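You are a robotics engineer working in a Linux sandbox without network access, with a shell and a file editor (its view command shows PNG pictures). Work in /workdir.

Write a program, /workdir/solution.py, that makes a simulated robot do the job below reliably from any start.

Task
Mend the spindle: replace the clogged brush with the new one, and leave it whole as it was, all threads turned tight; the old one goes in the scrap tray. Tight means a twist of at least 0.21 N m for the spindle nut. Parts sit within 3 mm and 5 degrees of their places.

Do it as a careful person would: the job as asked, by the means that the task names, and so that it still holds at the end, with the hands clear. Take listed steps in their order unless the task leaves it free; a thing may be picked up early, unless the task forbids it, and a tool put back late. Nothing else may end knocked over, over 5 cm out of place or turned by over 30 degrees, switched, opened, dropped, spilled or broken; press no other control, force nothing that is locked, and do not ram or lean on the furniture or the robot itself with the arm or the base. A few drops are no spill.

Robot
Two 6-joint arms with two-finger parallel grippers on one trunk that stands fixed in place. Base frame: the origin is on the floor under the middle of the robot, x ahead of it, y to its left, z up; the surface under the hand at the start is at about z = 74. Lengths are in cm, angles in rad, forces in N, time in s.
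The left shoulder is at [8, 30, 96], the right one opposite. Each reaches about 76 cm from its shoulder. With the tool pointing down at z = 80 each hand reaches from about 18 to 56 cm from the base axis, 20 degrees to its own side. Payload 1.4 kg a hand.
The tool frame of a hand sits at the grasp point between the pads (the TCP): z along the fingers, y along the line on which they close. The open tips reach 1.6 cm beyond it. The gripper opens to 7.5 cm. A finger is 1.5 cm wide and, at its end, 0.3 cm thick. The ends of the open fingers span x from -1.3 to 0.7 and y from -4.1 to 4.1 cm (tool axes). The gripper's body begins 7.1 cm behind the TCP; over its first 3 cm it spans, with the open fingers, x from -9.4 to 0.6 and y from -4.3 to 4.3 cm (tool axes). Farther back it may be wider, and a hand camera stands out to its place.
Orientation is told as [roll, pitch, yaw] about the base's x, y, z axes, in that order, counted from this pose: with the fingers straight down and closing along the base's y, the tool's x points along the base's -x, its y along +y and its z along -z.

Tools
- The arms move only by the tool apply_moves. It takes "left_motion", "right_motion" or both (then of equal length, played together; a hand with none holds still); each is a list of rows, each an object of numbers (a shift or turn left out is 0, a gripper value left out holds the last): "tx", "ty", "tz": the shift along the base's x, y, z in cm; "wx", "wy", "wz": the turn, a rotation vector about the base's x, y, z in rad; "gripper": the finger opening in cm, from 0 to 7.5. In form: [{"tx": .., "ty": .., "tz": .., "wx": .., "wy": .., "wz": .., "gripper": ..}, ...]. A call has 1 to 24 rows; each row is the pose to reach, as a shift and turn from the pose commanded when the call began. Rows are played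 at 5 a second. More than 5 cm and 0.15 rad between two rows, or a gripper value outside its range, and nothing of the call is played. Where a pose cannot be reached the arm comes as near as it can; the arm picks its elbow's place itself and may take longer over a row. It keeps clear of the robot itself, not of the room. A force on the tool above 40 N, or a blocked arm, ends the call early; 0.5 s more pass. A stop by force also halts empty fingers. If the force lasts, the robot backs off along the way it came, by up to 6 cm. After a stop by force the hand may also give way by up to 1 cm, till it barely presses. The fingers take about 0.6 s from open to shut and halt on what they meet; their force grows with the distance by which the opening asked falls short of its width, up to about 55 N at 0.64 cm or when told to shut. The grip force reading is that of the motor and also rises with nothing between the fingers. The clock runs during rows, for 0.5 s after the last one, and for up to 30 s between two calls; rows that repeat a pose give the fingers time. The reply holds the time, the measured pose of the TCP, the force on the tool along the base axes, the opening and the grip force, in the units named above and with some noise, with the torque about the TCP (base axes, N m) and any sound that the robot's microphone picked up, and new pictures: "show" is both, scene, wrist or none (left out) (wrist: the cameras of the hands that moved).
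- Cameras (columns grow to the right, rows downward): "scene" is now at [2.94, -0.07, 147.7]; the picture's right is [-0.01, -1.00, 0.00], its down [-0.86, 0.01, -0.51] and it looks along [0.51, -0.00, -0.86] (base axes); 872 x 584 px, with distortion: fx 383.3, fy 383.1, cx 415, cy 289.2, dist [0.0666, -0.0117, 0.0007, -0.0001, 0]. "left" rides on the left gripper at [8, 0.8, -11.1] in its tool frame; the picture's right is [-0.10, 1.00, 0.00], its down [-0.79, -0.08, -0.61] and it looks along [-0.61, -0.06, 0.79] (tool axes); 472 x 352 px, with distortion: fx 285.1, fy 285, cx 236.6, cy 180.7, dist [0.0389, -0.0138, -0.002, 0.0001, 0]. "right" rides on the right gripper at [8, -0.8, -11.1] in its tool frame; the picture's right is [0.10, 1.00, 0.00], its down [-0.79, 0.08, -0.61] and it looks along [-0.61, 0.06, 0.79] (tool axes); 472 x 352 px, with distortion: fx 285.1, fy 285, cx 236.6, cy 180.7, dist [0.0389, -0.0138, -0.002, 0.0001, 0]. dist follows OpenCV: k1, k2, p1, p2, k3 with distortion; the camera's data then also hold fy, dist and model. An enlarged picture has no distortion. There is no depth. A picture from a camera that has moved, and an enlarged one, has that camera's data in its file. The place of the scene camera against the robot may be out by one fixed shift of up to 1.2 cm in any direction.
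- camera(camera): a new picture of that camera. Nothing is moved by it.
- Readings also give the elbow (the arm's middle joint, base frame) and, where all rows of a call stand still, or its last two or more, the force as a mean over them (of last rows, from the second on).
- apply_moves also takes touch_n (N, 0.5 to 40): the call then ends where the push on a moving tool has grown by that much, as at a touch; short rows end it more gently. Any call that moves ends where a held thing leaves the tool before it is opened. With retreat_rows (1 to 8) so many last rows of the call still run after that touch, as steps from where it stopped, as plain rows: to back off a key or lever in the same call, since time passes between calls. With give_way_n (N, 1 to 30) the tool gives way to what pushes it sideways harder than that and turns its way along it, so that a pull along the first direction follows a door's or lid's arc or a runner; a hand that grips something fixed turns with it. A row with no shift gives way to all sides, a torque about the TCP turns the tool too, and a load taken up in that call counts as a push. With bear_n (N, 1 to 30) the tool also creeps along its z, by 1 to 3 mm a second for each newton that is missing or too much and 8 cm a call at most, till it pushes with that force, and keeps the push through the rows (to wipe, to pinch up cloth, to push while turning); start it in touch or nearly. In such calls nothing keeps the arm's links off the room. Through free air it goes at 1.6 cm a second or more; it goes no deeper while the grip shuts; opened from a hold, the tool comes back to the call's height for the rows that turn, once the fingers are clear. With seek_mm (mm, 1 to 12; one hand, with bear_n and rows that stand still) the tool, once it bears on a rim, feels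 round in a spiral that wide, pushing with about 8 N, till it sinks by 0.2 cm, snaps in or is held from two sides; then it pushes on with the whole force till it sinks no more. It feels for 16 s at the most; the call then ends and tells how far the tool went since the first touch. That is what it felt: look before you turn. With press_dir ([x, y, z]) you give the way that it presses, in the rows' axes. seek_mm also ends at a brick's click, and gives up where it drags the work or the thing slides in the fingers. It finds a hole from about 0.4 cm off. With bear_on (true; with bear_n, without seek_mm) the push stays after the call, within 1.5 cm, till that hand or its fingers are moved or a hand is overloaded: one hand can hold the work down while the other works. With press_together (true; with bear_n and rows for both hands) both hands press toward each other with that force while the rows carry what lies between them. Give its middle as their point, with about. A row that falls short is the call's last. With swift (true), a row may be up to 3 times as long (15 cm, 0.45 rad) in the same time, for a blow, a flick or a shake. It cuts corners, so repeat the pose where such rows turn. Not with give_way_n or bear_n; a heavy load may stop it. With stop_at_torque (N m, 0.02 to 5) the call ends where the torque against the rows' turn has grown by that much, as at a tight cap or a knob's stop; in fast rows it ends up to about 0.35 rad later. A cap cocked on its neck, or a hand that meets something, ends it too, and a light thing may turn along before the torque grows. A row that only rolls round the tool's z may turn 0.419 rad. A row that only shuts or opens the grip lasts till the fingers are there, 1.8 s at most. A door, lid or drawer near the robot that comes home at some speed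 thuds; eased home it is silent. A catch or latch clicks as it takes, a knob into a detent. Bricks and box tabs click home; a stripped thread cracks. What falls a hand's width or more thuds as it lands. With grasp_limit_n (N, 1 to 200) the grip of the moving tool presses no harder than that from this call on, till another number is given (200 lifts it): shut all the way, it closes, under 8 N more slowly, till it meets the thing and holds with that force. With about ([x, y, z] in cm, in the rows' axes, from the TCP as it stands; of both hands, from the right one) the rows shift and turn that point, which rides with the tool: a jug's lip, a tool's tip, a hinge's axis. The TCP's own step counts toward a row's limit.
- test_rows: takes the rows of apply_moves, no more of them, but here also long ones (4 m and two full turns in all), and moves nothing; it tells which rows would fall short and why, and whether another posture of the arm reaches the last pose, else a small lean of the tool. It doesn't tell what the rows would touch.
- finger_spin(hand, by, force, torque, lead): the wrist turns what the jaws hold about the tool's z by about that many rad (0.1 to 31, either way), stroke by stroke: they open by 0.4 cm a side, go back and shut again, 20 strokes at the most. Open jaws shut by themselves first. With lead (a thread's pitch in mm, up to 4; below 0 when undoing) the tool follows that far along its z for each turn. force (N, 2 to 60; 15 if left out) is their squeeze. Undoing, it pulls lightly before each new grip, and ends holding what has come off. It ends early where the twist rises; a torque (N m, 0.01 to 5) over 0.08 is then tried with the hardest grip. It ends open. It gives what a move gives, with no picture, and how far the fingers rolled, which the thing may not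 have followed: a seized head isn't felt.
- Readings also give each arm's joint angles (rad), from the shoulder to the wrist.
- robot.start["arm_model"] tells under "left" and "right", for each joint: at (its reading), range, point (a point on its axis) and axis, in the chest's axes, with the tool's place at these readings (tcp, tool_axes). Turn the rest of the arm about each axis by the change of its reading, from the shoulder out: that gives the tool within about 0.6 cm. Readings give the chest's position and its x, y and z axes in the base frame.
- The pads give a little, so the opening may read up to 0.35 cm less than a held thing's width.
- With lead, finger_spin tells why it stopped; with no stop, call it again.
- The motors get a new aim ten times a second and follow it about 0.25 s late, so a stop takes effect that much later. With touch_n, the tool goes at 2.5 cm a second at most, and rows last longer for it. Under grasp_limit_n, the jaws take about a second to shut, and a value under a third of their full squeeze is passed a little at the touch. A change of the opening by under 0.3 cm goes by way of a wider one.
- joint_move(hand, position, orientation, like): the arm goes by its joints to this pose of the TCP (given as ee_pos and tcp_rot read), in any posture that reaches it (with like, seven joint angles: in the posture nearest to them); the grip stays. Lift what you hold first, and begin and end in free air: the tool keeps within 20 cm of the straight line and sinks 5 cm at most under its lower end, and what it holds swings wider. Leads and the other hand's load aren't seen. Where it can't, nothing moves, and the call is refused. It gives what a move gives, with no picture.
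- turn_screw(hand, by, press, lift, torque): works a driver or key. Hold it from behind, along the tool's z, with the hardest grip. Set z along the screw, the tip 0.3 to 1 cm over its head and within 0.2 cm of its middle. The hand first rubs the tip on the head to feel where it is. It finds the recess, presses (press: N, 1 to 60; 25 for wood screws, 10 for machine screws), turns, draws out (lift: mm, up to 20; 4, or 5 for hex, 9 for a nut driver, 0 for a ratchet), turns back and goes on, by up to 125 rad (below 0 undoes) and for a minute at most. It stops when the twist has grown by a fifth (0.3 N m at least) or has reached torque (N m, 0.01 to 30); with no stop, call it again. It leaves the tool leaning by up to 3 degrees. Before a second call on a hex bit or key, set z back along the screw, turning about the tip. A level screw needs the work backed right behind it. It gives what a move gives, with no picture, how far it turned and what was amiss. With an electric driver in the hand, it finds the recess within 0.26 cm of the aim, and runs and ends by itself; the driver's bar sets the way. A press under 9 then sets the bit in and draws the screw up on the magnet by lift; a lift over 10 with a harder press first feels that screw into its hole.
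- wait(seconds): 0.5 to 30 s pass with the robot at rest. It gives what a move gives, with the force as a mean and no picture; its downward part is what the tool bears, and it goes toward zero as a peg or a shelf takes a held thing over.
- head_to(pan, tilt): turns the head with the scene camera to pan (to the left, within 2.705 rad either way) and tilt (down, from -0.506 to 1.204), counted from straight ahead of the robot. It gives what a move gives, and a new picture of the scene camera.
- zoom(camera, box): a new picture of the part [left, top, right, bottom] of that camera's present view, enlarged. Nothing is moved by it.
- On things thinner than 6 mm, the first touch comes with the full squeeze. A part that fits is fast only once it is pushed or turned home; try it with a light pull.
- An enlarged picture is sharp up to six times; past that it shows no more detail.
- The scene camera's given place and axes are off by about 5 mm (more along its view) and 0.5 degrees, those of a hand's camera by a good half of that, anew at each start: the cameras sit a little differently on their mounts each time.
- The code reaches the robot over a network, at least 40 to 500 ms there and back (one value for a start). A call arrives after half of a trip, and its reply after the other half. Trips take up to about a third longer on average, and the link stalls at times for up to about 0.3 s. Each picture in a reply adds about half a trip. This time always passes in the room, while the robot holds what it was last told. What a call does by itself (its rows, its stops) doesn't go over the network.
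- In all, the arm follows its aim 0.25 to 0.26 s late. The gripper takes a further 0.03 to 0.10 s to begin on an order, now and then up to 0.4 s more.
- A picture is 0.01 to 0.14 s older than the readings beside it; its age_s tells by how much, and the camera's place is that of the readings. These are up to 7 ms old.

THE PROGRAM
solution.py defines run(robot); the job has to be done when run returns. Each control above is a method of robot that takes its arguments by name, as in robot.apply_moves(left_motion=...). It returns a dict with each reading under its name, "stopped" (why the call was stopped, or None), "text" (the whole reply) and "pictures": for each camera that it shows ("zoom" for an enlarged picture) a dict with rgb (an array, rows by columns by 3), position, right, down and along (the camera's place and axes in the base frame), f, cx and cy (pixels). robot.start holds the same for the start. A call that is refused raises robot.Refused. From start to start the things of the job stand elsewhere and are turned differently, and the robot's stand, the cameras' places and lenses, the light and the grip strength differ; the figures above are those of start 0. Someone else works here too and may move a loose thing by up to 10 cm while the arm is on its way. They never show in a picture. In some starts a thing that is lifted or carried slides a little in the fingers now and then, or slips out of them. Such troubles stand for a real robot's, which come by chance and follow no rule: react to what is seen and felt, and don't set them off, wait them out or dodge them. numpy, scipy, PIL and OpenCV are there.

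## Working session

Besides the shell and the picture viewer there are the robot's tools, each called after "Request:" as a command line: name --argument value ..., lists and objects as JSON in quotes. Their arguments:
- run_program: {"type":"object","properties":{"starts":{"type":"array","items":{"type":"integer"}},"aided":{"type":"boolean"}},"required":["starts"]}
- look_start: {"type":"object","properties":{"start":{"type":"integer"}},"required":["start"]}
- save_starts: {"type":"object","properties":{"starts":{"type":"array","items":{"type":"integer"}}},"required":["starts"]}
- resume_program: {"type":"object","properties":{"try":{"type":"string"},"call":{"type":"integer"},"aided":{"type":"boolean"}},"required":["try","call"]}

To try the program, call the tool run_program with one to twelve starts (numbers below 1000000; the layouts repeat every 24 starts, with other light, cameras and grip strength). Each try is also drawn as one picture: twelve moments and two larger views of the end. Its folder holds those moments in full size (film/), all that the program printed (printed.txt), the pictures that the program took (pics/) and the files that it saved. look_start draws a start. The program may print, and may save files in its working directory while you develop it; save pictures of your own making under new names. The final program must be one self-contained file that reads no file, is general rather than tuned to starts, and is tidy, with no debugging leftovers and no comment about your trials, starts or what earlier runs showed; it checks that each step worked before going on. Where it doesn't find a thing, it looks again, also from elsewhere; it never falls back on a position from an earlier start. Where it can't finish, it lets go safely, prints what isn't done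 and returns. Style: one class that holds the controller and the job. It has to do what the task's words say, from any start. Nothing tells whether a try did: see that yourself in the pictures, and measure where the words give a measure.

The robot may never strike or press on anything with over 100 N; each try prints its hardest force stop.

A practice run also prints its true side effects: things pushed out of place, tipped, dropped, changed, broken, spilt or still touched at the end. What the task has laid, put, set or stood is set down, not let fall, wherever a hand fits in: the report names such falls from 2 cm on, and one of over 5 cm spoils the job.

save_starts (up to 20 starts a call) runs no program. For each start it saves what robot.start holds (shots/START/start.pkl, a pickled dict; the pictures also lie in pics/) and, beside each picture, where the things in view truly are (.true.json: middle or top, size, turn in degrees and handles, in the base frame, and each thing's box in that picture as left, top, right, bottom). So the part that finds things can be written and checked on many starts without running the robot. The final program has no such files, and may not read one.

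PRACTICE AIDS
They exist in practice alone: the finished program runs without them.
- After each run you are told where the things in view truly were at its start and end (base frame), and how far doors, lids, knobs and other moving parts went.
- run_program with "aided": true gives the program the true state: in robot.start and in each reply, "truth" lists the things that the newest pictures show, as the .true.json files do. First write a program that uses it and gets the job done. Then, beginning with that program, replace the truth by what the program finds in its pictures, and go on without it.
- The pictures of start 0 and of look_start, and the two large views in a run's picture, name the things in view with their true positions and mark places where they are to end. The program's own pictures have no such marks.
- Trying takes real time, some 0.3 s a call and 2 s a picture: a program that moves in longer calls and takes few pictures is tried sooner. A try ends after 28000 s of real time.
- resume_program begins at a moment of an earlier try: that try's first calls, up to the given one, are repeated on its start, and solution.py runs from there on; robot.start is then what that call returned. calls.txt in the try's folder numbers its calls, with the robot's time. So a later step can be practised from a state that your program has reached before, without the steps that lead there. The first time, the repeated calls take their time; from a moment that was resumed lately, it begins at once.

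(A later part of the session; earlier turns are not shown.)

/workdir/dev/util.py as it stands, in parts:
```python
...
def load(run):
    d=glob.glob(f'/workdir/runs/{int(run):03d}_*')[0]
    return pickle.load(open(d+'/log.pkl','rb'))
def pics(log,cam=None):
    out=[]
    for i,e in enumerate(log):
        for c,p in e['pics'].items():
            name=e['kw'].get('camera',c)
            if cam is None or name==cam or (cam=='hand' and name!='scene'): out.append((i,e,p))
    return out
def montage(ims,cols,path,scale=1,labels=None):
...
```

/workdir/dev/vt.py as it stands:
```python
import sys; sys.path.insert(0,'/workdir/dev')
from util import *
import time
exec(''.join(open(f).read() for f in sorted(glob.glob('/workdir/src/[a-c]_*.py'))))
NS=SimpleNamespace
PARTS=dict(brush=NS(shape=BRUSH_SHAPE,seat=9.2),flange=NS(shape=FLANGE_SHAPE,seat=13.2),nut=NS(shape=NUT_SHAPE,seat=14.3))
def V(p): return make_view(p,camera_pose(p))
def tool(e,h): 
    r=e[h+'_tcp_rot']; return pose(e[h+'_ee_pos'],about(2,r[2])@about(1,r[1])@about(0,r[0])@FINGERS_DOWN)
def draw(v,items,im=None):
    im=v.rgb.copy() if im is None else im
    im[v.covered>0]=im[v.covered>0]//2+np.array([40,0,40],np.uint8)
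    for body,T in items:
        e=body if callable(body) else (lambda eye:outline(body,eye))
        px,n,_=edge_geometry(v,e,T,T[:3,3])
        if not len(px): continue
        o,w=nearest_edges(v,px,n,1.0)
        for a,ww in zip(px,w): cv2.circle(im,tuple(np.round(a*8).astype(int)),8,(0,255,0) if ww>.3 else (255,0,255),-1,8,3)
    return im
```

```bash
cd /workdir && cat dev/e4.py dev/t1.py dev/t3.py; cat runs/008_start0/printed.txt | head -120; cat shots/0/pics/*scene*.true.json | head -150
```

```text
def T(d,n):
    t=d.truth(n); print('   truth',n,t and (t['centre'],t['yaw'],t['tilt'])); return t
def extra(d): 
    e=[l for l in d.last['text'].split('\n') if not l.startswith(('left_','right_','chest','head','time','right joints'))]
    if e: print('   TEXT',e)
def run(robot):
    d=Dev(robot); h='right'
    N=np.array([44.3,-6,90.])
    z=91.0
    for k in range(6):
        d.move(h,grip=4.0,hold=1)
        d.move(h,dw=[0,0,-2.8],wstep=0.3,swift=True)
        d.goto(h,[44.2,-6.25,z],ori(-48,12),n=1)
        d.move(h,grip=0,hold=2,grasp_limit_n=30); d.show(h,'grip')
        d.move(h,dw=[0,0,2.8],dp=[0,0,0.08],wstep=0.25,swift=True); d.show(h,'turn')
        for j in range(3):
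            d.move(h,dp=[0,0,0.3],hold=1); d.show(h,'pull'); extra(d)
        zoom_at(d,'right',N,2.2)
        t=T(d,'spindle nut')
        if t['centre'][2]>90.3: break
        d.move(h,dp=[0,0,-0.9])
    d.goto(h,[44.2,-6.25,93.2],ori(32,12),n=2); d.show(h,'hover')
    zoom_at(d,'right',N+[0,0,1],2.5); zoom_at(d,'scene',N,6); T(d,'spindle nut')
    def put(xy,z,tilt,name):
        p,R=d.pose(h)
        d.goto(h,[*xy,p[2]],ori(20,tilt),n=1)
        d.goto(h,[*xy,z+1.5],ori(20,tilt),n=1); d.show(h,'above')
        for j in range(7):
            d.move(h,dp=[0,0,-0.3],hold=1); d.show(h,'down')
        d.move(h,dp=[0,0,0.3],hold=1)
        d.move(h,grip=7.5,hold=1); extra(d)
        d.move(h,dp=[0,0,4])
        zoom_at(d,'right',[*xy,75],2.5); zoom_at(d,'scene',[*xy,75],6); T(d,name)
        d.goto(h,[*xy,95],ori(20,tilt),n=1)
    put((31,-12),76,12,'spindle nut')
    d.goto(h,[44.2,-6.2,94],ori(32,20),n=1)
    zoom_at(d,'right',N+[0,0,-2],2.5); zoom_at(d,'scene',N,6)
    d.goto(h,[43.8,-6.5,89.2],ori(32,20),n=2); d.show(h,'at flange')
    zoom_at(d,'right',N+[0,0,-2],2)
    d.move(h,grip=0,hold=2,grasp_limit_n=25); d.show(h,'grip')
    for j in range(4):
        d.move(h,dp=[0,0,1.0],hold=1); d.show(h,'pull'); extra(d)
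    zoom_at(d,'right',N+[0,0,0],2); zoom_at(d,'scene',N,6); T(d,'clamp flange')
    put((31,-22),76,20,'clamp flange')
    d.goto(h,[44.2,-6.2,94],ori(32,30),n=1)
    zoom_at(d,'right',N+[0,0,-2],2.5); zoom_at(d,'scene',N,6)
    d.goto(h,[43.8,-6.5,86.2],ori(32,30),n=2); d.show(h,'at brush')
    zoom_at(d,'right',N+[0,0,-4],1.5)
    d.move(h,grip=0,hold=2,grasp_limit_n=25); d.show(h,'grip')
    for j in range(8):
        d.move(h,dp=[0,0,1.0],hold=1); d.show(h,'pull'); extra(d)
    zoom_at(d,'right',N+[0,0,1],1.5); zoom_at(d,'scene',N,6); T(d,'clogged brush')
    d.goto(h,[41,10,94],ori(48,30),n=1)
    d.goto(h,[41.5,15,86],ori(52,30),n=1); d.show(h,'over tray')
    d.goto(h,[41.5,15,78.5],ori(52,30),n=1); d.show(h,'in tray')
    for j in range(5):
        d.move(h,dp=[0,0,-0.3],hold=1); d.show(h,'down')
    zoom_at(d,'scene',[42,16,76],4); 
    d.move(h,grip=7.5,hold=1); extra(d)
    d.move(h,dp=[0,0,8])
    zoom_at(d,'right',[42,16,76],1.3); T(d,'clogged brush')
    d.goto(h,[38,5,96],ori(48,30),n=1)
    d.goto(h,[36,-14,96],ori(32,20),n=1)
    zoom_at(d,'scene',N+[0,0,-4],6)
    zoom_at(d,'right',N+[0,0,-8],1.2)
    zoom_at(d,'right',N+[0,0,-4],3)
    d.goto(h,[36,-12,86],ori(32,40),n=1)
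    zoom_at(d,'right',N+[0,0,-8],1.0)
    zoom_at(d,'right',N+[0,0,-4],2.5)
    zoom_at(d,'right',N+[0,0,-1],5)
    d.save()
from vt import *
from scipy.optimize import least_squares
H8=pics(load(8),'hand'); H5=pics(load(5),'hand'); H4=pics(load(4),'hand')
S=pose([44.3,-6,74]); P=list(PARTS.values())
rng=np.random.default_rng(1)
ims=[]
for (i,e,p),n in ((H4[0],3),(H4[1],3),(H8[11],0),(H8[13],0),(H5[8],3),(H8[3],2),(H8[7],1),(H8[12],0)):
    v=V(p); body=stacked(SPINDLE,P[:n]); piv=np.array([44.3,-6,90])
    prior=spread(0.7,3*DEG) if p['f']<400 else spread(0.3,1*DEG)
    S0=twisted(S,np.r_[0.2,-0.3,-0.3,-1.25*DEG,1.6*DEG,0],piv)
    out=[];t=time.time()
    for k in range(8):
        x=np.sqrt(np.diag(prior))*rng.normal(size=6)*(k>0)
        r=fit_shape(v,body,twisted(S0,x,piv),prior,piv)
        out.append(np.r_[carry(r.pose,[0,0,16])-piv,r.pose[:2,2]/DEG,r.support])
        if k==0: ims.append(draw(v,[(body,r.pose)]))
    out=np.array(out); print(n,'%.2fs'%((time.time()-t)/8),out[0],'dev',np.abs(out-out[0]).max(0))
montage(ims,4,'view/a.png')
from t2 import *
def fingers(m,half=3.75):
    P=[];T=[]
    for s in (-1,1):
        pts=[(m[0],half,-1.5),(m[1],half,1.3),(-.25,half,m[2]),(.35,half,m[2]),(.6,half+m[3],1.3),(.6,half+m[4],-.2),(.6,half+m[5],-.9),(.6,half+m[6],-3.),(.5,half+.03,m[7]),(.5,half+.11,m[7])]
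        pts=np.array(pts)*[1,s,1]
        for a,b,n in ((0,1,12),(2,3,4),(4,5,8),(6,7,12),(8,9,2)):
            t=(np.arange(n)[:,None]+.5)/n; d=pts[b]-pts[a]
            P.append(pts[a]+t*d); T.append(np.tile(d/np.linalg.norm(d),(n,1)))
    return np.vstack(P),np.vstack(T)
m=np.array([-3.2,-.65,1.6,.2,.42,.6,1.45,1.65])
D=[]
for i in range(40):
    s=pickle.load(open(f'shots/{i}/start.pkl','rb'))
    for h in ('left','right'): D.append((V(und(s['pictures'][h])),tool(s,h),h))
prior=spread(.25,.25*DEG)
for it in range(4):
    R=[fit(v,lambda e:fingers(m),T,prior,T[:3,3]) for v,T,h in D]
    off=np.array([T[:3,:3].T@r.twist[:3] for r,(v,T,h) in zip(R,D)])
    print(m,'sup',np.percentile([r.support for r in R],[0,10,50]),'mean',off.mean(0),'sd',off.std(0))
    if it==3: break
    A=[]
    for r,(v,T,h) in zip(R,D):
        px,n,_=edge_geometry(v,lambda e:fingers(m),r.pose,T[:3,3]); o,w=nearest_edges(v,px,n,2. if it==0 else 1.2); A.append((px+n*o[:,None],n,w))
    def res(x):
        X=fingers(x)[0]; out=[]; offs=[]
        for r,(v,T,h),(q,n,w),o in zip(R,D,A,off):
            W=carry(r.pose,X); e=((project(v,W)-q)*n).sum(1)*np.sqrt(w)
            J=np.stack([((project(v,W+1e-3*T[:3,k])-project(v,W))*n).sum(1)/1e-3 for k in range(3)],1)*np.sqrt(w)[:,None]
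            t=-np.linalg.lstsq(J,e,rcond=None)[0]; out.append(e+J@t); offs.append(o+t)
        return np.concatenate(out+[np.mean(offs,0)*300])
    m=least_squares(res,m,max_nfev=5).x
print(off[0::2].mean(0),off[1::2].mean(0),np.abs(off).max(0))
mt=np.array([carry(inverse(T),v.pose[:3,3]) for v,T,h in D])
print('given mount sd',mt[0::2].std(0),mt[0::2].mean(0),'true mount sd',(mt-off)[0::2].std(0),(mt-off)[1::2].std(0),(mt-off)[1::2].mean(0))
k=np.argsort([r.support for r in R])[:3]
montage([cv2.resize(draw(D[i][0],[(lambda e:fingers(m),R[i].pose)])[110:250,90:390],None,fx=2,fy=2) for i in k],3,'view/a.png')
grip t 223.4 [44.22, -6.25, 91.01] [-0.003, -0.211, -0.843] F [-0.6, 0.5, 0.3] T [-0.05, 0.01, 0.0] w 2.75 26.7 None
turn t 226.4 [44.41, -6.61, 91.01] [-0.005, -0.207, 1.946] F [-5.3, -3.4, -0.3] T [0.01, -0.08, -0.07] w 2.75 26.9 None
pull t 227.5 [44.4, -6.61, 91.19] [-0.003, -0.206, 1.946] F [-1.2, -1.6, -0.7] T [0.02, 0.0, -0.01] w 2.75 27.0 None
pull t 228.6 [44.38, -6.55, 91.3] [-0.003, -0.206, 1.946] F [-1.4, -0.9, -1.5] T [-0.02, -0.01, -0.04] w 2.75 27.0 None
pull t 229.6 [44.38, -6.56, 91.66] [-0.002, -0.206, 1.946] F [-0.5, -1.3, -1.3] T [-0.03, -0.02, -0.02] w 2.73 27.1 None
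   truth spindle nut ([44.2, -6.0, 90.5], -68.0, 1)
hover t 233.8 [44.14, -6.19, 93.04] [0.0, -0.209, 0.56] F [2.3, 1.4, 0.0] T [-0.02, 0.01, 0.0] w 2.73 25.9 None
   truth spindle nut ([44.2, -5.5, 91.9], -147.0, 2)
above t 238.4 [31.12, -11.97, 77.78] [0.0, -0.215, 0.347] F [0.4, -1.1, 1.8] T [-0.04, 0.07, 0.02] w 2.73 26.5 None
down t 239.5 [31.15, -11.97, 77.46] [0.0, -0.213, 0.347] F [0.6, -1.0, -0.9] T [-0.02, 0.03, -0.01] w 2.73 26.5 None
down t 240.6 [31.06, -11.97, 77.14] [0.0, -0.213, 0.349] F [0.4, -1.0, -0.7] T [-0.01, 0.01, 0.04] w 2.73 27.1 None
down t 241.6 [31.15, -11.91, 76.89] [0.0, -0.214, 0.347] F [0.8, -0.1, 0.7] T [-0.01, 0.0, 0.02] w 2.73 26.8 None
down t 242.7 [31.14, -11.9, 76.55] [0.0, -0.213, 0.349] F [0.2, -0.1, 0.4] T [-0.02, 0.01, 0.02] w 2.73 26.8 None
down t 243.7 [31.19, -11.9, 76.32] [0.0, -0.215, 0.347] F [0.5, -0.5, 0.5] T [0.0, 0.05, 0.02] w 2.73 27.3 None
down t 244.8 [31.12, -11.85, 75.99] [0.0, -0.215, 0.349] F [0.7, -0.5, 2.0] T [0.0, 0.03, 0.0] w 2.73 26.7 None
down t 245.9 [31.12, -11.85, 75.97] [0.0, -0.215, 0.349] F [0.2, -0.7, 3.6] T [-0.06, 0.03, -0.03] w 2.73 26.3 None
   truth spindle nut ([31.5, -11.2, 74.8], -159.0, 0)
at flange t 256.2 [43.6, -6.54, 88.9] [0.002, -0.34, 0.56] F [0.5, -0.1, 1.3] T [-0.02, 0.06, 0.03] w 7.5 0.1 None
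grip t 259.5 [43.78, -6.73, 88.87] [-0.004, -0.342, 0.562] F [1.4, 1.0, 0.1] T [-0.04, 0.0, 0.01] w 4.09 21.1 None
pull t 260.6 [43.78, -6.73, 89.29] [-0.004, -0.337, 0.562] F [0.0, 0.2, -0.8] T [0.06, -0.05, 0.0] w 4.09 21.2 None
pull t 261.6 [43.62, -6.87, 90.36] [-0.003, -0.33, 0.56] F [0.2, -0.4, -1.3] T [0.0, -0.05, 0.01] w 4.09 21.5 None
pull t 262.7 [43.58, -6.82, 91.39] [-0.003, -0.33, 0.562] F [0.1, -0.6, -2.1] T [0.02, -0.02, 0.03] w 4.09 21.3 None
pull t 263.8 [43.57, -6.76, 92.39] [-0.003, -0.328, 0.562] F [0.5, 0.2, -1.9] T [0.01, -0.06, 0.02] w 4.09 21.2 None
   truth clamp flange ([44.1, -6.1, 91.2], -91.0, 1)
above t 268.6 [30.68, -22.11, 77.62] [0.002, -0.34, 0.349] F [-0.7, 0.1, 1.0] T [-0.05, 0.05, 0.02] w 4.09 21.5 None
down t 269.6 [30.72, -22.11, 77.22] [0.002, -0.342, 0.349] F [0.2, -0.4, 0.7] T [-0.03, 0.04, -0.01] w 4.09 21.5 None
down t 270.7 [30.62, -22.15, 77.01] [0.002, -0.34, 0.349] F [0.4, 0.1, 0.8] T [-0.02, 0.01, 0.0] w 4.09 21.0 None
down t 271.7 [30.64, -22.14, 76.65] [0.002, -0.339, 0.349] F [-0.6, 0.7, 0.4] T [-0.01, 0.03, 0.01] w 4.09 21.0 None
down t 272.8 [30.75, -22.13, 76.41] [0.002, -0.342, 0.349] F [-0.6, 0.3, 1.2] T [0.02, 0.03, 0.05] w 4.09 21.0 None
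down t 273.9 [30.72, -22.13, 76.08] [0.002, -0.34, 0.349] F [0.2, 0.8, -0.8] T [-0.03, 0.04, 0.0] w 4.09 21.2 None
down t 274.9 [30.74, -22.14, 75.81] [0.001, -0.342, 0.349] F [1.0, -0.4, 0.7] T [-0.03, 0.04, 0.0] w 4.09 21.2 None
down t 276.0 [30.75, -22.18, 75.67] [0.002, -0.342, 0.347] F [0.3, 1.8, 2.7] T [-0.1, 0.06, -0.08] w 4.09 21.4 None
   truth clamp flange ([31.5, -21.5, 74.5], -103.0, 0)
at brush t 287.2 [43.86, -6.38, 86.23] [0.001, -0.526, 0.558] F [0.3, -0.2, 0.6] T [-0.01, -0.01, -0.01] w 7.5 0.0 None
grip t 289.7 [43.8, -6.61, 85.94] [-0.011, -0.518, 0.563] F [-1.8, -0.8, -0.7] T [0.04, -0.05, -0.02] w 5.43 21.7 None
pull t 290.7 [43.77, -6.62, 86.25] [-0.012, -0.509, 0.565] F [1.3, -0.3, 1.0] T [-0.02, 0.06, 0.08] w 5.43 20.9 None
pull t 291.8 [43.82, -6.66, 87.25] [-0.011, -0.511, 0.564] F [0.1, 0.6, -1.3] T [0.02, -0.08, -0.02] w 5.43 20.9 None
pull t 292.9 [43.82, -6.66, 88.21] [-0.011, -0.511, 0.564] F [0.9, 0.4, -2.3] T [0.02, -0.06, -0.01] w 5.43 21.2 None
pull t 293.9 [43.84, -6.65, 89.25] [-0.011, -0.511, 0.564] F [0.5, 0.7, -1.5] T [0.01, -0.03, -0.02] w 5.43 21.2 None
pull t 295.0 [43.83, -6.61, 90.21] [-0.01, -0.51, 0.564] F [0.4, -0.2, -1.9] T [0.05, -0.04, 0.01] w 5.43 21.1 None
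pull t 296.0 [43.68, -6.76, 91.06] [-0.01, -0.501, 0.563] F [0.0, -0.9, -1.9] T [0.0, -0.03, 0.02] w 5.43 20.9 None
pull t 297.1 [43.71, -6.78, 92.11] [-0.01, -0.501, 0.563] F [-0.3, 1.5, -1.7] T [-0.04, -0.07, 0.0] w 5.43 21.2 None
pull t 298.2 [43.69, -6.77, 93.01] [-0.01, -0.494, 0.564] F [-2.7, -1.9, -4.6] T [0.02, -0.09, 0.03] w 5.43 21.5 None
   truth clogged brush ([44.0, -6.1, 92.2], -91.0, 1)
over tray t 302.2 [41.31, 14.81, 86.02] [-0.001, -0.515, 0.904] F [-4.4, -6.3, -1.2] T [-0.05, 0.0, -0.01] w 5.43 21.5 None
in tray t 303.9 [41.61, 15.04, 78.55] [0.005, -0.525, 0.911] F [-6.6, -5.9, 0.0] T [0.03, -0.09, 0.0] w 5.43 21.0 None
down t 305.0 [41.51, 15.12, 78.43] [0.004, -0.526, 0.915] F [-2.3, -2.0, -1.1] T [-0.03, 0.01, -0.01] w 5.43 21.2 None
down t 306.1 [41.49, 15.04, 77.92] [0.003, -0.52, 0.913] F [-2.1, -1.3, 0.0] T [-0.04, 0.01, -0.03] w 5.43 20.9 None
down t 307.1 [41.57, 15.16, 77.74] [0.004, -0.523, 0.913] F [-0.4, -2.5, -0.4] T [-0.06, 0.01, -0.04] w 5.43 20.8 None
down t 308.2 [41.61, 15.29, 77.56] [0.004, -0.529, 0.915] F [1.4, 2.4, -0.5] T [-0.05, 0.01, 0.0] w 5.43 21.4 None
down t 309.2 [41.51, 15.35, 77.31] [0.004, -0.529, 0.916] F [5.2, 5.9, -1.7] T [-0.1, 0.08, 0.06] w 5.43 20.9 None
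   truth clogged brush ([41.7, 16.3, 76.4], -70.0, 0)
{"time_s": 0.0, "things": [{"name": "new brush", "centre": [44.6, -22.9, 76.0], "size": [5.5, 5.5, 4.0], "yaw": 61.0, "tilt": 0, "foot_top_z": [74.0, 78.0], "box": [507, 275, 537, 304]}, {"name": "clamp flange", "centre": [44.3, -6.0, 87.7], "size": [4.2, 4.2, 1.1], "yaw": -90.0, "tilt": 0, "foot_top_z": [87.2, 88.3], "box": [435, 251, 458, 270]}, {"name": "spindle nut", "centre": [44.3, -6.0, 89.1], "size": [2.8, 2.8, 1.6], "yaw": -90.0, "tilt": 0, "foot_top_z": [88.3, 89.9], "box": [439, 247, 455, 263]}, {"name": "clogged brush", "centre": [44.3, -6.0, 85.2], "size": [5.5, 5.5, 4.0], "yaw": -90.0, "tilt": 0, "foot_top_z": [83.2, 87.2], "box": [431, 254, 460, 284]}, {"name": "scrap", "top": [42.8, 16.6, 74.4], "size": [12.4, 11.4], "yaw": -110.0}, {"name": "scrap tray", "centre": [42.8, 16.6, 75.6], "size": [13.0, 12.0, 3.2], "yaw": -110.0, "tilt": 0, "foot_top_z": [74.0, 77.2], "box": [297, 265, 375, 333]}, {"name": "brass thumb nut", "centre": [38.5, 46.5, 74.8], "size": [2.7, 2.7, 1.6], "yaw": -90.0, "tilt": 0, "foot_top_z": [74.0, 75.6], "box": [181, 313, 198, 327]}, {"name": "brass thumb nut", "centre": [45.1, 46.5, 74.8], "size": [2.7, 2.7, 1.6], "yaw": -90.0, "tilt": 0, "foot_top_z": [74.0, 75.6], "box": [191, 289, 206, 299]}, {"name": "finger pad", "centre": [30.8, 48.4, 75.5], "size": [3.0, 3.4, 3.0], "yaw": -90.0, "tilt": 0, "foot_top_z": [74.0, 77.0], "box": [150, 343, 181, 366]}, {"name": "leaflet", "centre": [66.6, -0.6, 87.3], "size": [42.0, 19.3, 26.5], "yaw": -93.0, "tilt": 0, "foot_top_z": [74.0, 100.5], "box": [311, 102, 527, 252]}]}
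```

View /workdir/start0/pics/000_scene.png

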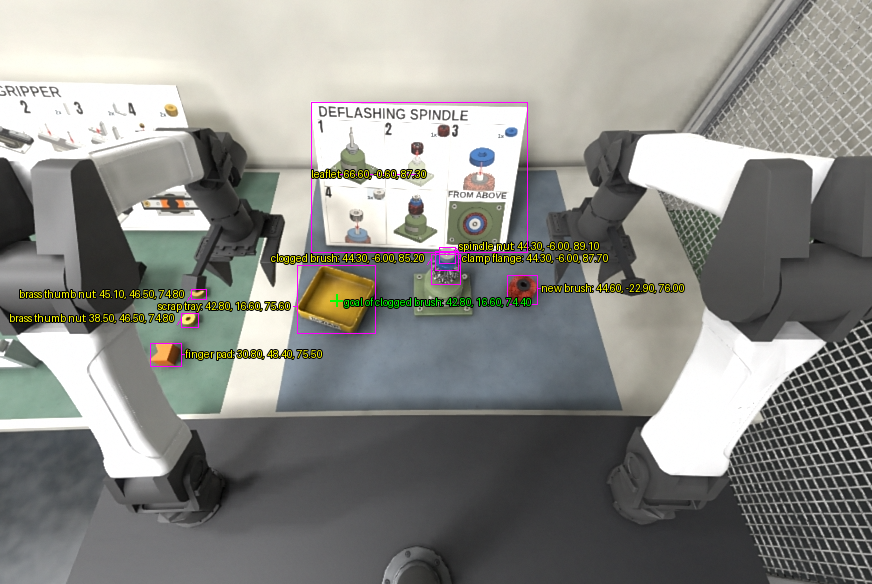

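View /workdir/view/b.png

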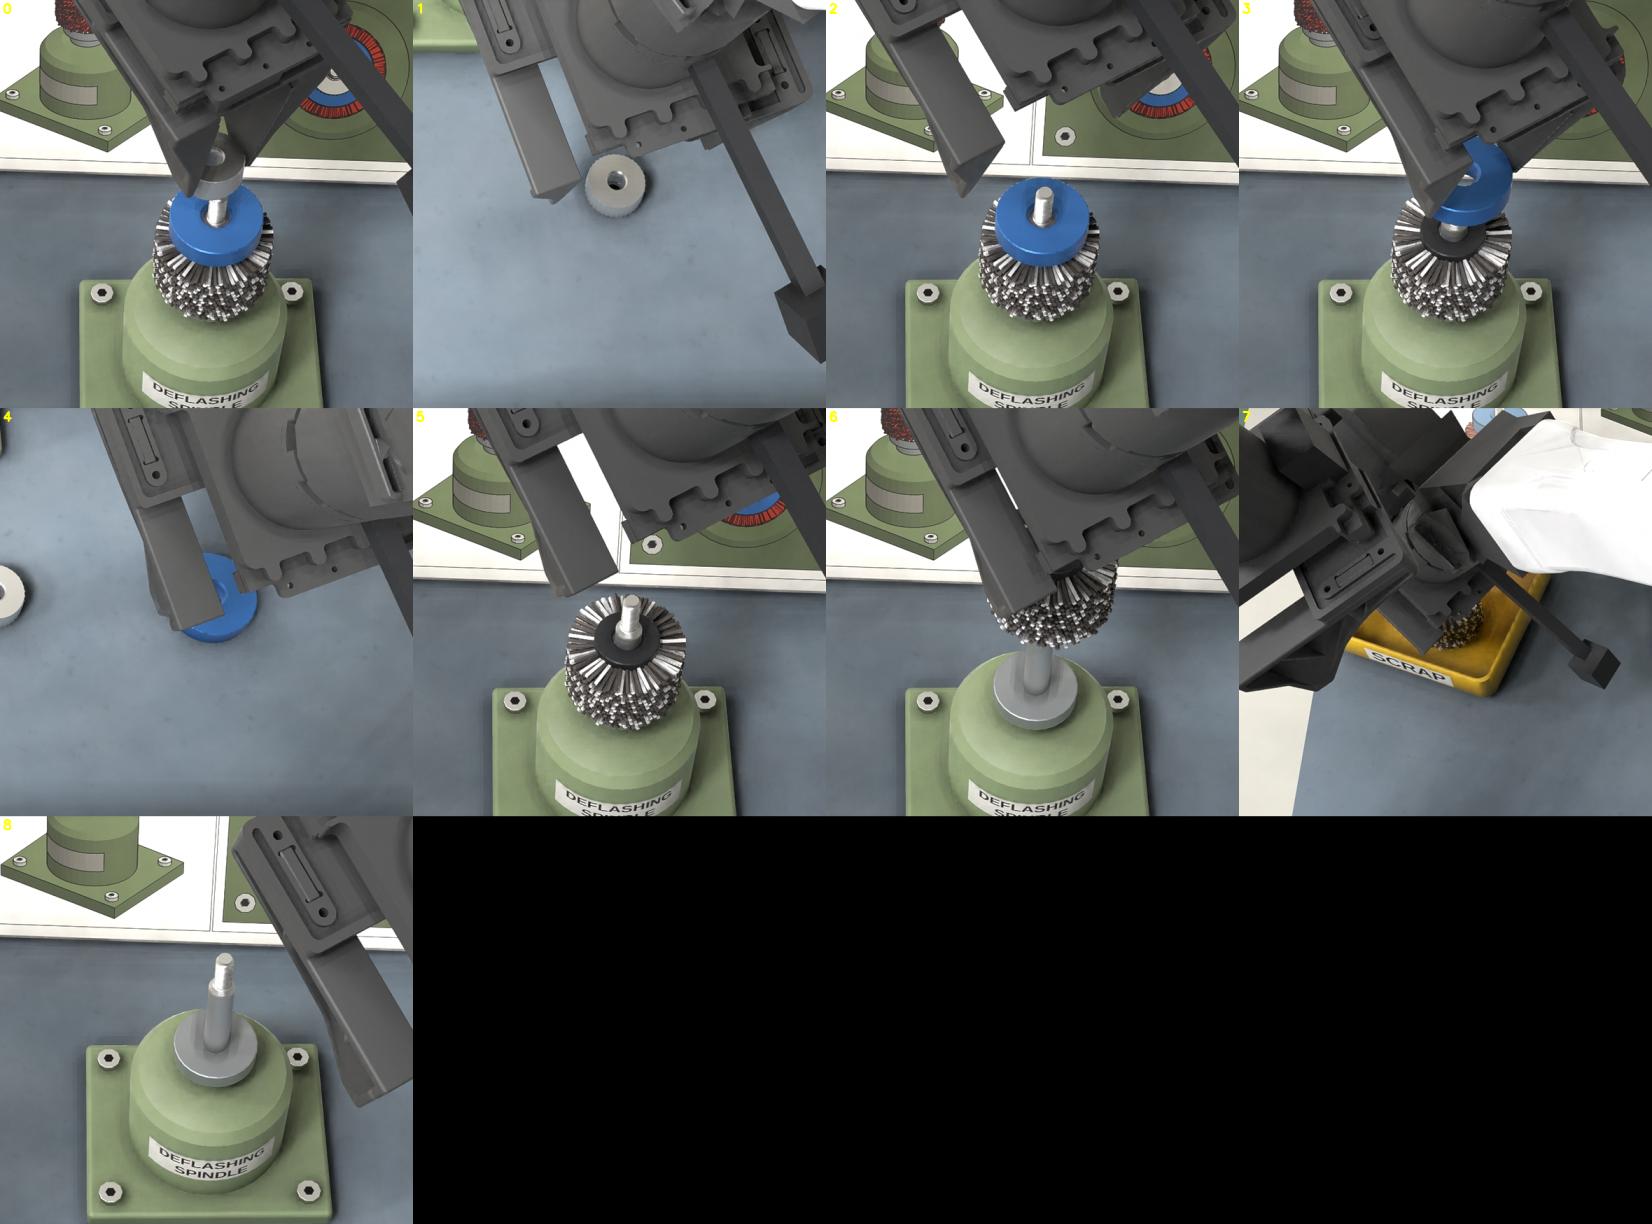

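```bash
cd /workdir && cat > dev/t4.py <<'EOF'
from vt import *
H8=pics(load(8),'hand')
montage([p['rgb'] for i,e,p in H8],4,'view/a.png')
for k,(i,e,p) in enumerate(H8): print(k,i,p['f'],e['right_ee_pos'],e['right_tcp_rot'],e['right_grip_width'])
EOF
PYTHONPATH=dev python dev/t4.py; cat dev/t2.py; python -c "
import pickle,pprint
s=pickle.load(open('shots/0/start.pkl','rb'))
pprint.pprint({k:v for k,v in s.items() if k!='pictures'},width=200,compact=True)
print({c:{k:(v if k!='rgb' else v.shape) for k,v in p.items()} for c,p in s['pictures'].items()})
"
```

```text
from vt import *
# finger outline model from all start pictures
from scipy.optimize import least_squares
def und(p):
    K=np.array([[p['f'],0,p['cx']],[0,p['fy'],p['cy']],[0,0,1]]); K2=K.copy(); K2[1,1]=p['f']
    q=dict(p); q['rgb']=cv2.undistort(p['rgb'],K,p['dist'],None,K2); return q
ims=[]
def fingers(m,half):
    P=[];T=[]
    for s in (-1,1):
        pts=[(m[0],half,-1.5),(m[1],half,1.3),(m[1]+.3,half,m[2]),(.3,half,m[2]),(.5,half+m[3],1.45),(.6,half+m[4],.2),(.6,half+m[5],-.3),(.6,half+m[6],-2.5)]
        pts=np.array(pts)*[1,s,1]
        for a,b,n in ((0,1,10),(2,3,5),(4,5,8),(6,7,10)):
            t=(np.arange(n)[:,None]+.5)/n; d=pts[b]-pts[a]
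            P.append(pts[a]+t*d); T.append(np.tile(d/np.linalg.norm(d),(n,1)))
    return np.vstack(P),np.vstack(T)
if __name__=='__main__':
  m=np.array([-3.2,-.65,1.6,.18,.4,.55,1.5])
  for i,h in ((0,'right'),(1,'right'),(2,'left'),(3,'left')):
    s=pickle.load(open(f'shots/{i}/start.pkl','rb')); v=V(und(s['pictures'][h])); T=tool(s,h)
    print(carry(inverse(T),v.pose[:3,3]))
    im=cv2.resize(v.rgb,None,fx=3,fy=3,interpolation=cv2.INTER_CUBIC)
    for a in project(v,carry(T,fingers(m,3.75)[0])): cv2.circle(im,tuple(np.round((a+.5)*3-.5).astype(int)),2,(0,255,0),-1)
    ims.append(im[340:760,280:1180])
  montage(ims,2,'view/a.png')
{'arm_model': {'left': {'at': [0.00279, 0.47421, 0.0, 1.62595, 1.04283, 1.56678, -0.00367],
                        'axis': [[0.0, 0.0, -1.0], [0.0029, 1.0, 0.0], [0.0, 0.0, 0.0], [0.0029, 1.0, 0.0], [0.0029, 1.0, 0.0], [1.0, -0.0029, -0.0014], [0.0014, 0.0041, 1.0]],
                        'point': [[6.0, 30.0, -4.09], [8.0, 29.99, 0.0], [8.0, 29.99, 0.0], [20.06, 29.96, 23.49], [44.23, 29.89, 16.29], [48.17, 29.88, 8.89], [44.22, 29.88, 5.36]],
                        'range': [[-2.58309, 3.01942], [-1.53589, 2.05949], [0.0, 0.0], [0.03491, 3.05433], [-1.53589, 1.53589], [0.03491, 3.10669], [-2.05949, 2.05949]],
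                        'slides': [False, False, False, False, False, False, False],
                        'tcp': [39.8, 29.85, -7.73],
                        'tool_axes': [[-1.0, 0.0065, 0.0014], [0.0065, 1.0, -0.0041], [-0.0014, -0.0041, -1.0]]},
               'right': {'at': [0.00227, 0.47438, 0.0, 1.62647, 1.04755, 1.56661, -0.00332],
                         'axis': [[0.0, 0.0, 1.0], [-0.0023, 1.0, 0.0], [0.0, 0.0, 0.0], [-0.0023, 1.0, 0.0], [-0.0023, 1.0, 0.0], [-1.0, -0.0023, 0.0068], [-0.0068, 0.0042, -1.0]],
                         'point': [[6.0, -30.0, -4.09], [8.0, -29.99, 0.0], [8.0, -29.99, 0.0], [20.06, -29.96, 23.48], [44.23, -29.91, 16.28], [48.13, -29.9, 8.85], [44.16, -29.9, 5.35]],
                         'range': [[-2.58309, 3.01942], [-1.53589, 2.05949], [0.0, 0.0], [0.03491, 3.05433], [-1.53589, 1.53589], [0.03491, 3.10669], [-2.05949, 2.05949]],
                         'slides': [False, False, False, False, False, False, False],
                         'tcp': [39.67, -29.87, -7.72],
                         'tool_axes': [[-1.0, -0.0057, 0.0068], [-0.0057, 1.0, 0.0042], [-0.0068, 0.0042, -1.0]]}},
 'chest axes': [[1.0, 0.0, 0.0], [0.0, 1.0, 0.0], [0.0, 0.0, 1.0]],
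 'chest position': [-0.02, -0.0, 96.01],
 'head pan, tilt': [-0.01, 1.035],
 'left_contact_force': [-0.1, -0.5, 0.6],
 'left_ee_pos': [39.78, 29.85, 88.26],
 'left_elbow': [20.18, 30.06, 119.5],
 'left_grip_force': 0.1,
 'left_grip_width': 7.49,
 'left_joint angles': [0.003, 0.475, 0.0, 1.627, 1.042, 1.567, -0.003],
 'left_tcp_rot': [-0.004, 0.002, -0.007],
 'left_wrist_torque': [-0.02, -0.01, -0.01],
 'right_contact_force': [-0.5, -0.2, 0.5],
 'right_ee_pos': [39.67, -29.88, 88.29],
 'right_elbow': [20.13, -29.83, 119.58],
 'right_grip_force': 0.2,
 'right_grip_width': 7.49,
 'right_joint angles': [0.002, 0.475, 0.0, 1.627, 1.047, 1.567, -0.003],
 'right_tcp_rot': [0.004, 0.007, 0.005],
 'right_wrist_torque': [-0.01, -0.04, -0.01],
 'stopped': None,
 'text': 'time_s: 0.0\n'
         'left_ee_pos: [39.78, 29.85, 88.26]\n'
         'left_tcp_rot: [-0.004, 0.002, -0.007]\n'
         'left_contact_force: [-0.1, -0.5, 0.6]\n'
         'left_wrist_torque: [-0.02, -0.01, -0.01]\n'
         'left_grip_width: 7.49\n'
         'left_grip_force: 0.1\n'
         'left_joint angles: [0.003, 0.475, 0.0, 1.627, 1.042, 1.567, -0.003]\n'
         'left_elbow: [20.18, 30.06, 119.5]\n'
         'right_ee_pos: [39.67, -29.88, 88.29]\n'
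         'right_tcp_rot: [0.004, 0.007, 0.005]\n'
         'right_contact_force: [-0.5, -0.2, 0.5]\n'
         'right_wrist_torque: [-0.01, -0.04, -0.01]\n'
         'right_grip_width: 7.49\n'
         'right_grip_force: 0.2\n'
         'right_joint angles: [0.002, 0.475, 0.0, 1.627, 1.047, 1.567, -0.003]\n'
         'right_elbow: [20.13, -29.83, 119.58]\n'
         'chest position: [-0.02, -0.0, 96.01]\n'
         'chest axes: [[1.0, 0.0, 0.0], [0.0, 1.0, 0.0], [0.0, 0.0, 1.0]]\n'
         'head pan, tilt: [-0.01, 1.035]',
 'time_s': 0.0}
{'scene': {'position': array([ 2.940e+00, -7.000e-02,  1.477e+02]), 'right': array([-0.0096, -1.    ,  0.    ]), 'down': array([-0.8599,  0.0083, -0.5104]), 'along': array([ 0.5104, -0.0049, -0.8599]), 'f': 383.3, 'cx': 415.0, 'cy': 289.2, 'fy': 383.1, 'dist': array([ 0.0666, -0.0117,  0.0007, -0.0001,  0.    ]), 'model': 'radial', 'age_s': 0.102, 'rgb': (584, 872, 3)}, 'right': {'position': array([ 31.91, -30.69,  99.47]), 'right': array([-0.1039,  0.9946,  0.0046]), 'down': array([0.7898, 0.0798, 0.6081]), 'along': array([ 0.6044,  0.0668, -0.7938]), 'f': 285.1, 'cx': 236.6, 'cy': 180.7, 'fy': 285.0, 'dist': array([ 0.0389, -0.0138, -0.002 ,  0.0001,  0.    ]), 'model': 'radial', 'age_s': 0.104, 'rgb': (352, 472, 3)}, 'left': {'position': array([31.81, 30.72, 99.52]), 'right': array([ 0.1033,  0.9947, -0.0045]), 'down': array([ 0.7867, -0.079 ,  0.6123]), 'along': array([ 0.6087, -0.0667, -0.7906]), 'f': 285.1, 'cx': 236.6, 'cy': 180.7, 'fy': 285.0, 'dist': array([ 0.0389, -0.0138, -0.002 ,  0.0001,  0.    ]), 'model': 'radial', 'age_s': 0.089, 'rgb': (352, 472, 3)}}Traceback (most recent call last):
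  File "/workdir/dev/t4.py", line 1, in <module>
    from vt import *
  File "/workdir/dev/vt.py", line 2, in <module>
    from util import *
  File "/workdir/dev/util.py", line 1, in <module>
    import pickle,cv2,numpy as np,glob,sys
ModuleNotFoundError: No module named 'cv2'
```

View /workdir/view/a.png

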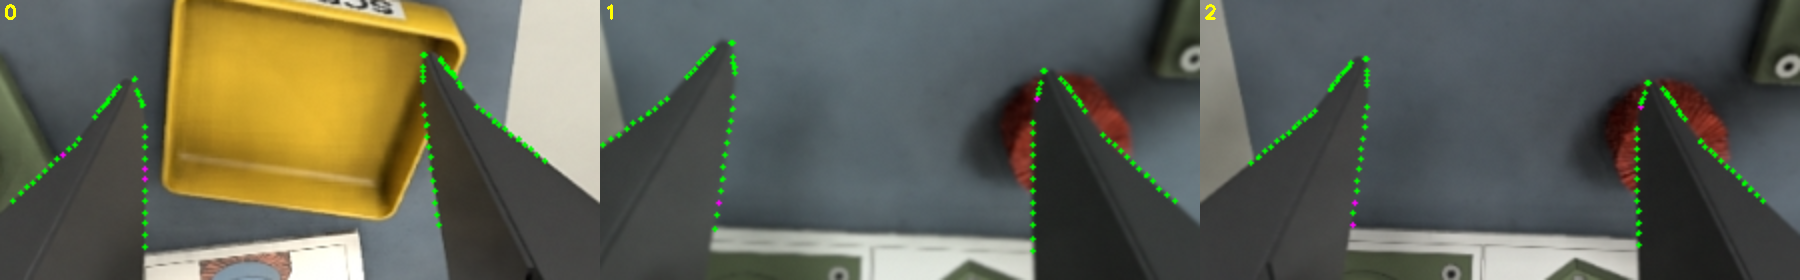

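```bash
cd /workdir && python dev/t4.py
```

```text
0 8 627.9 [44.38, -6.56, 91.66] [-0.002, -0.206, 1.946] 2.73
1 11 713.1 [44.14, -6.19, 93.04] [0.0, -0.209, 0.56] 2.73
2 26 718.5 [31.03, -11.99, 79.58] [-0.001, -0.209, 0.347] 7.5
3 30 715.4 [44.07, -6.03, 94.39] [0.002, -0.356, 0.558] 7.5
4 34 570.4 [43.6, -6.54, 88.9] [0.002, -0.34, 0.56] 7.5
5 40 571.7 [43.57, -6.76, 92.39] [-0.003, -0.328, 0.562] 4.09
6 54 718.5 [30.64, -22.2, 79.53] [0.005, -0.342, 0.345] 7.5
7 58 719.8 [44.13, -6.43, 94.43] [0.0, -0.526, 0.553] 7.5
8 62 430.1 [43.86, -6.38, 86.23] [0.001, -0.526, 0.558] 7.5
9 72 431.0 [43.69, -6.77, 93.01] [-0.01, -0.494, 0.564] 5.43
10 85 375.0 [41.66, 15.53, 84.64] [0.001, -0.531, 0.916] 7.5
11 89 345.6 [36.03, -14.0, 96.19] [-0.004, -0.351, 0.557] 7.5
12 90 858.1 [36.03, -14.0, 96.19] [-0.004, -0.351, 0.557] 7.5
13 92 287.9 [36.02, -12.27, 86.42] [0.005, -0.701, 0.555] 7.5
14 93 710.2 [36.02, -12.27, 86.42] [0.005, -0.701, 0.555] 7.5
15 94 1431.9 [36.02, -12.27, 86.42] [0.005, -0.701, 0.555] 7.5
```

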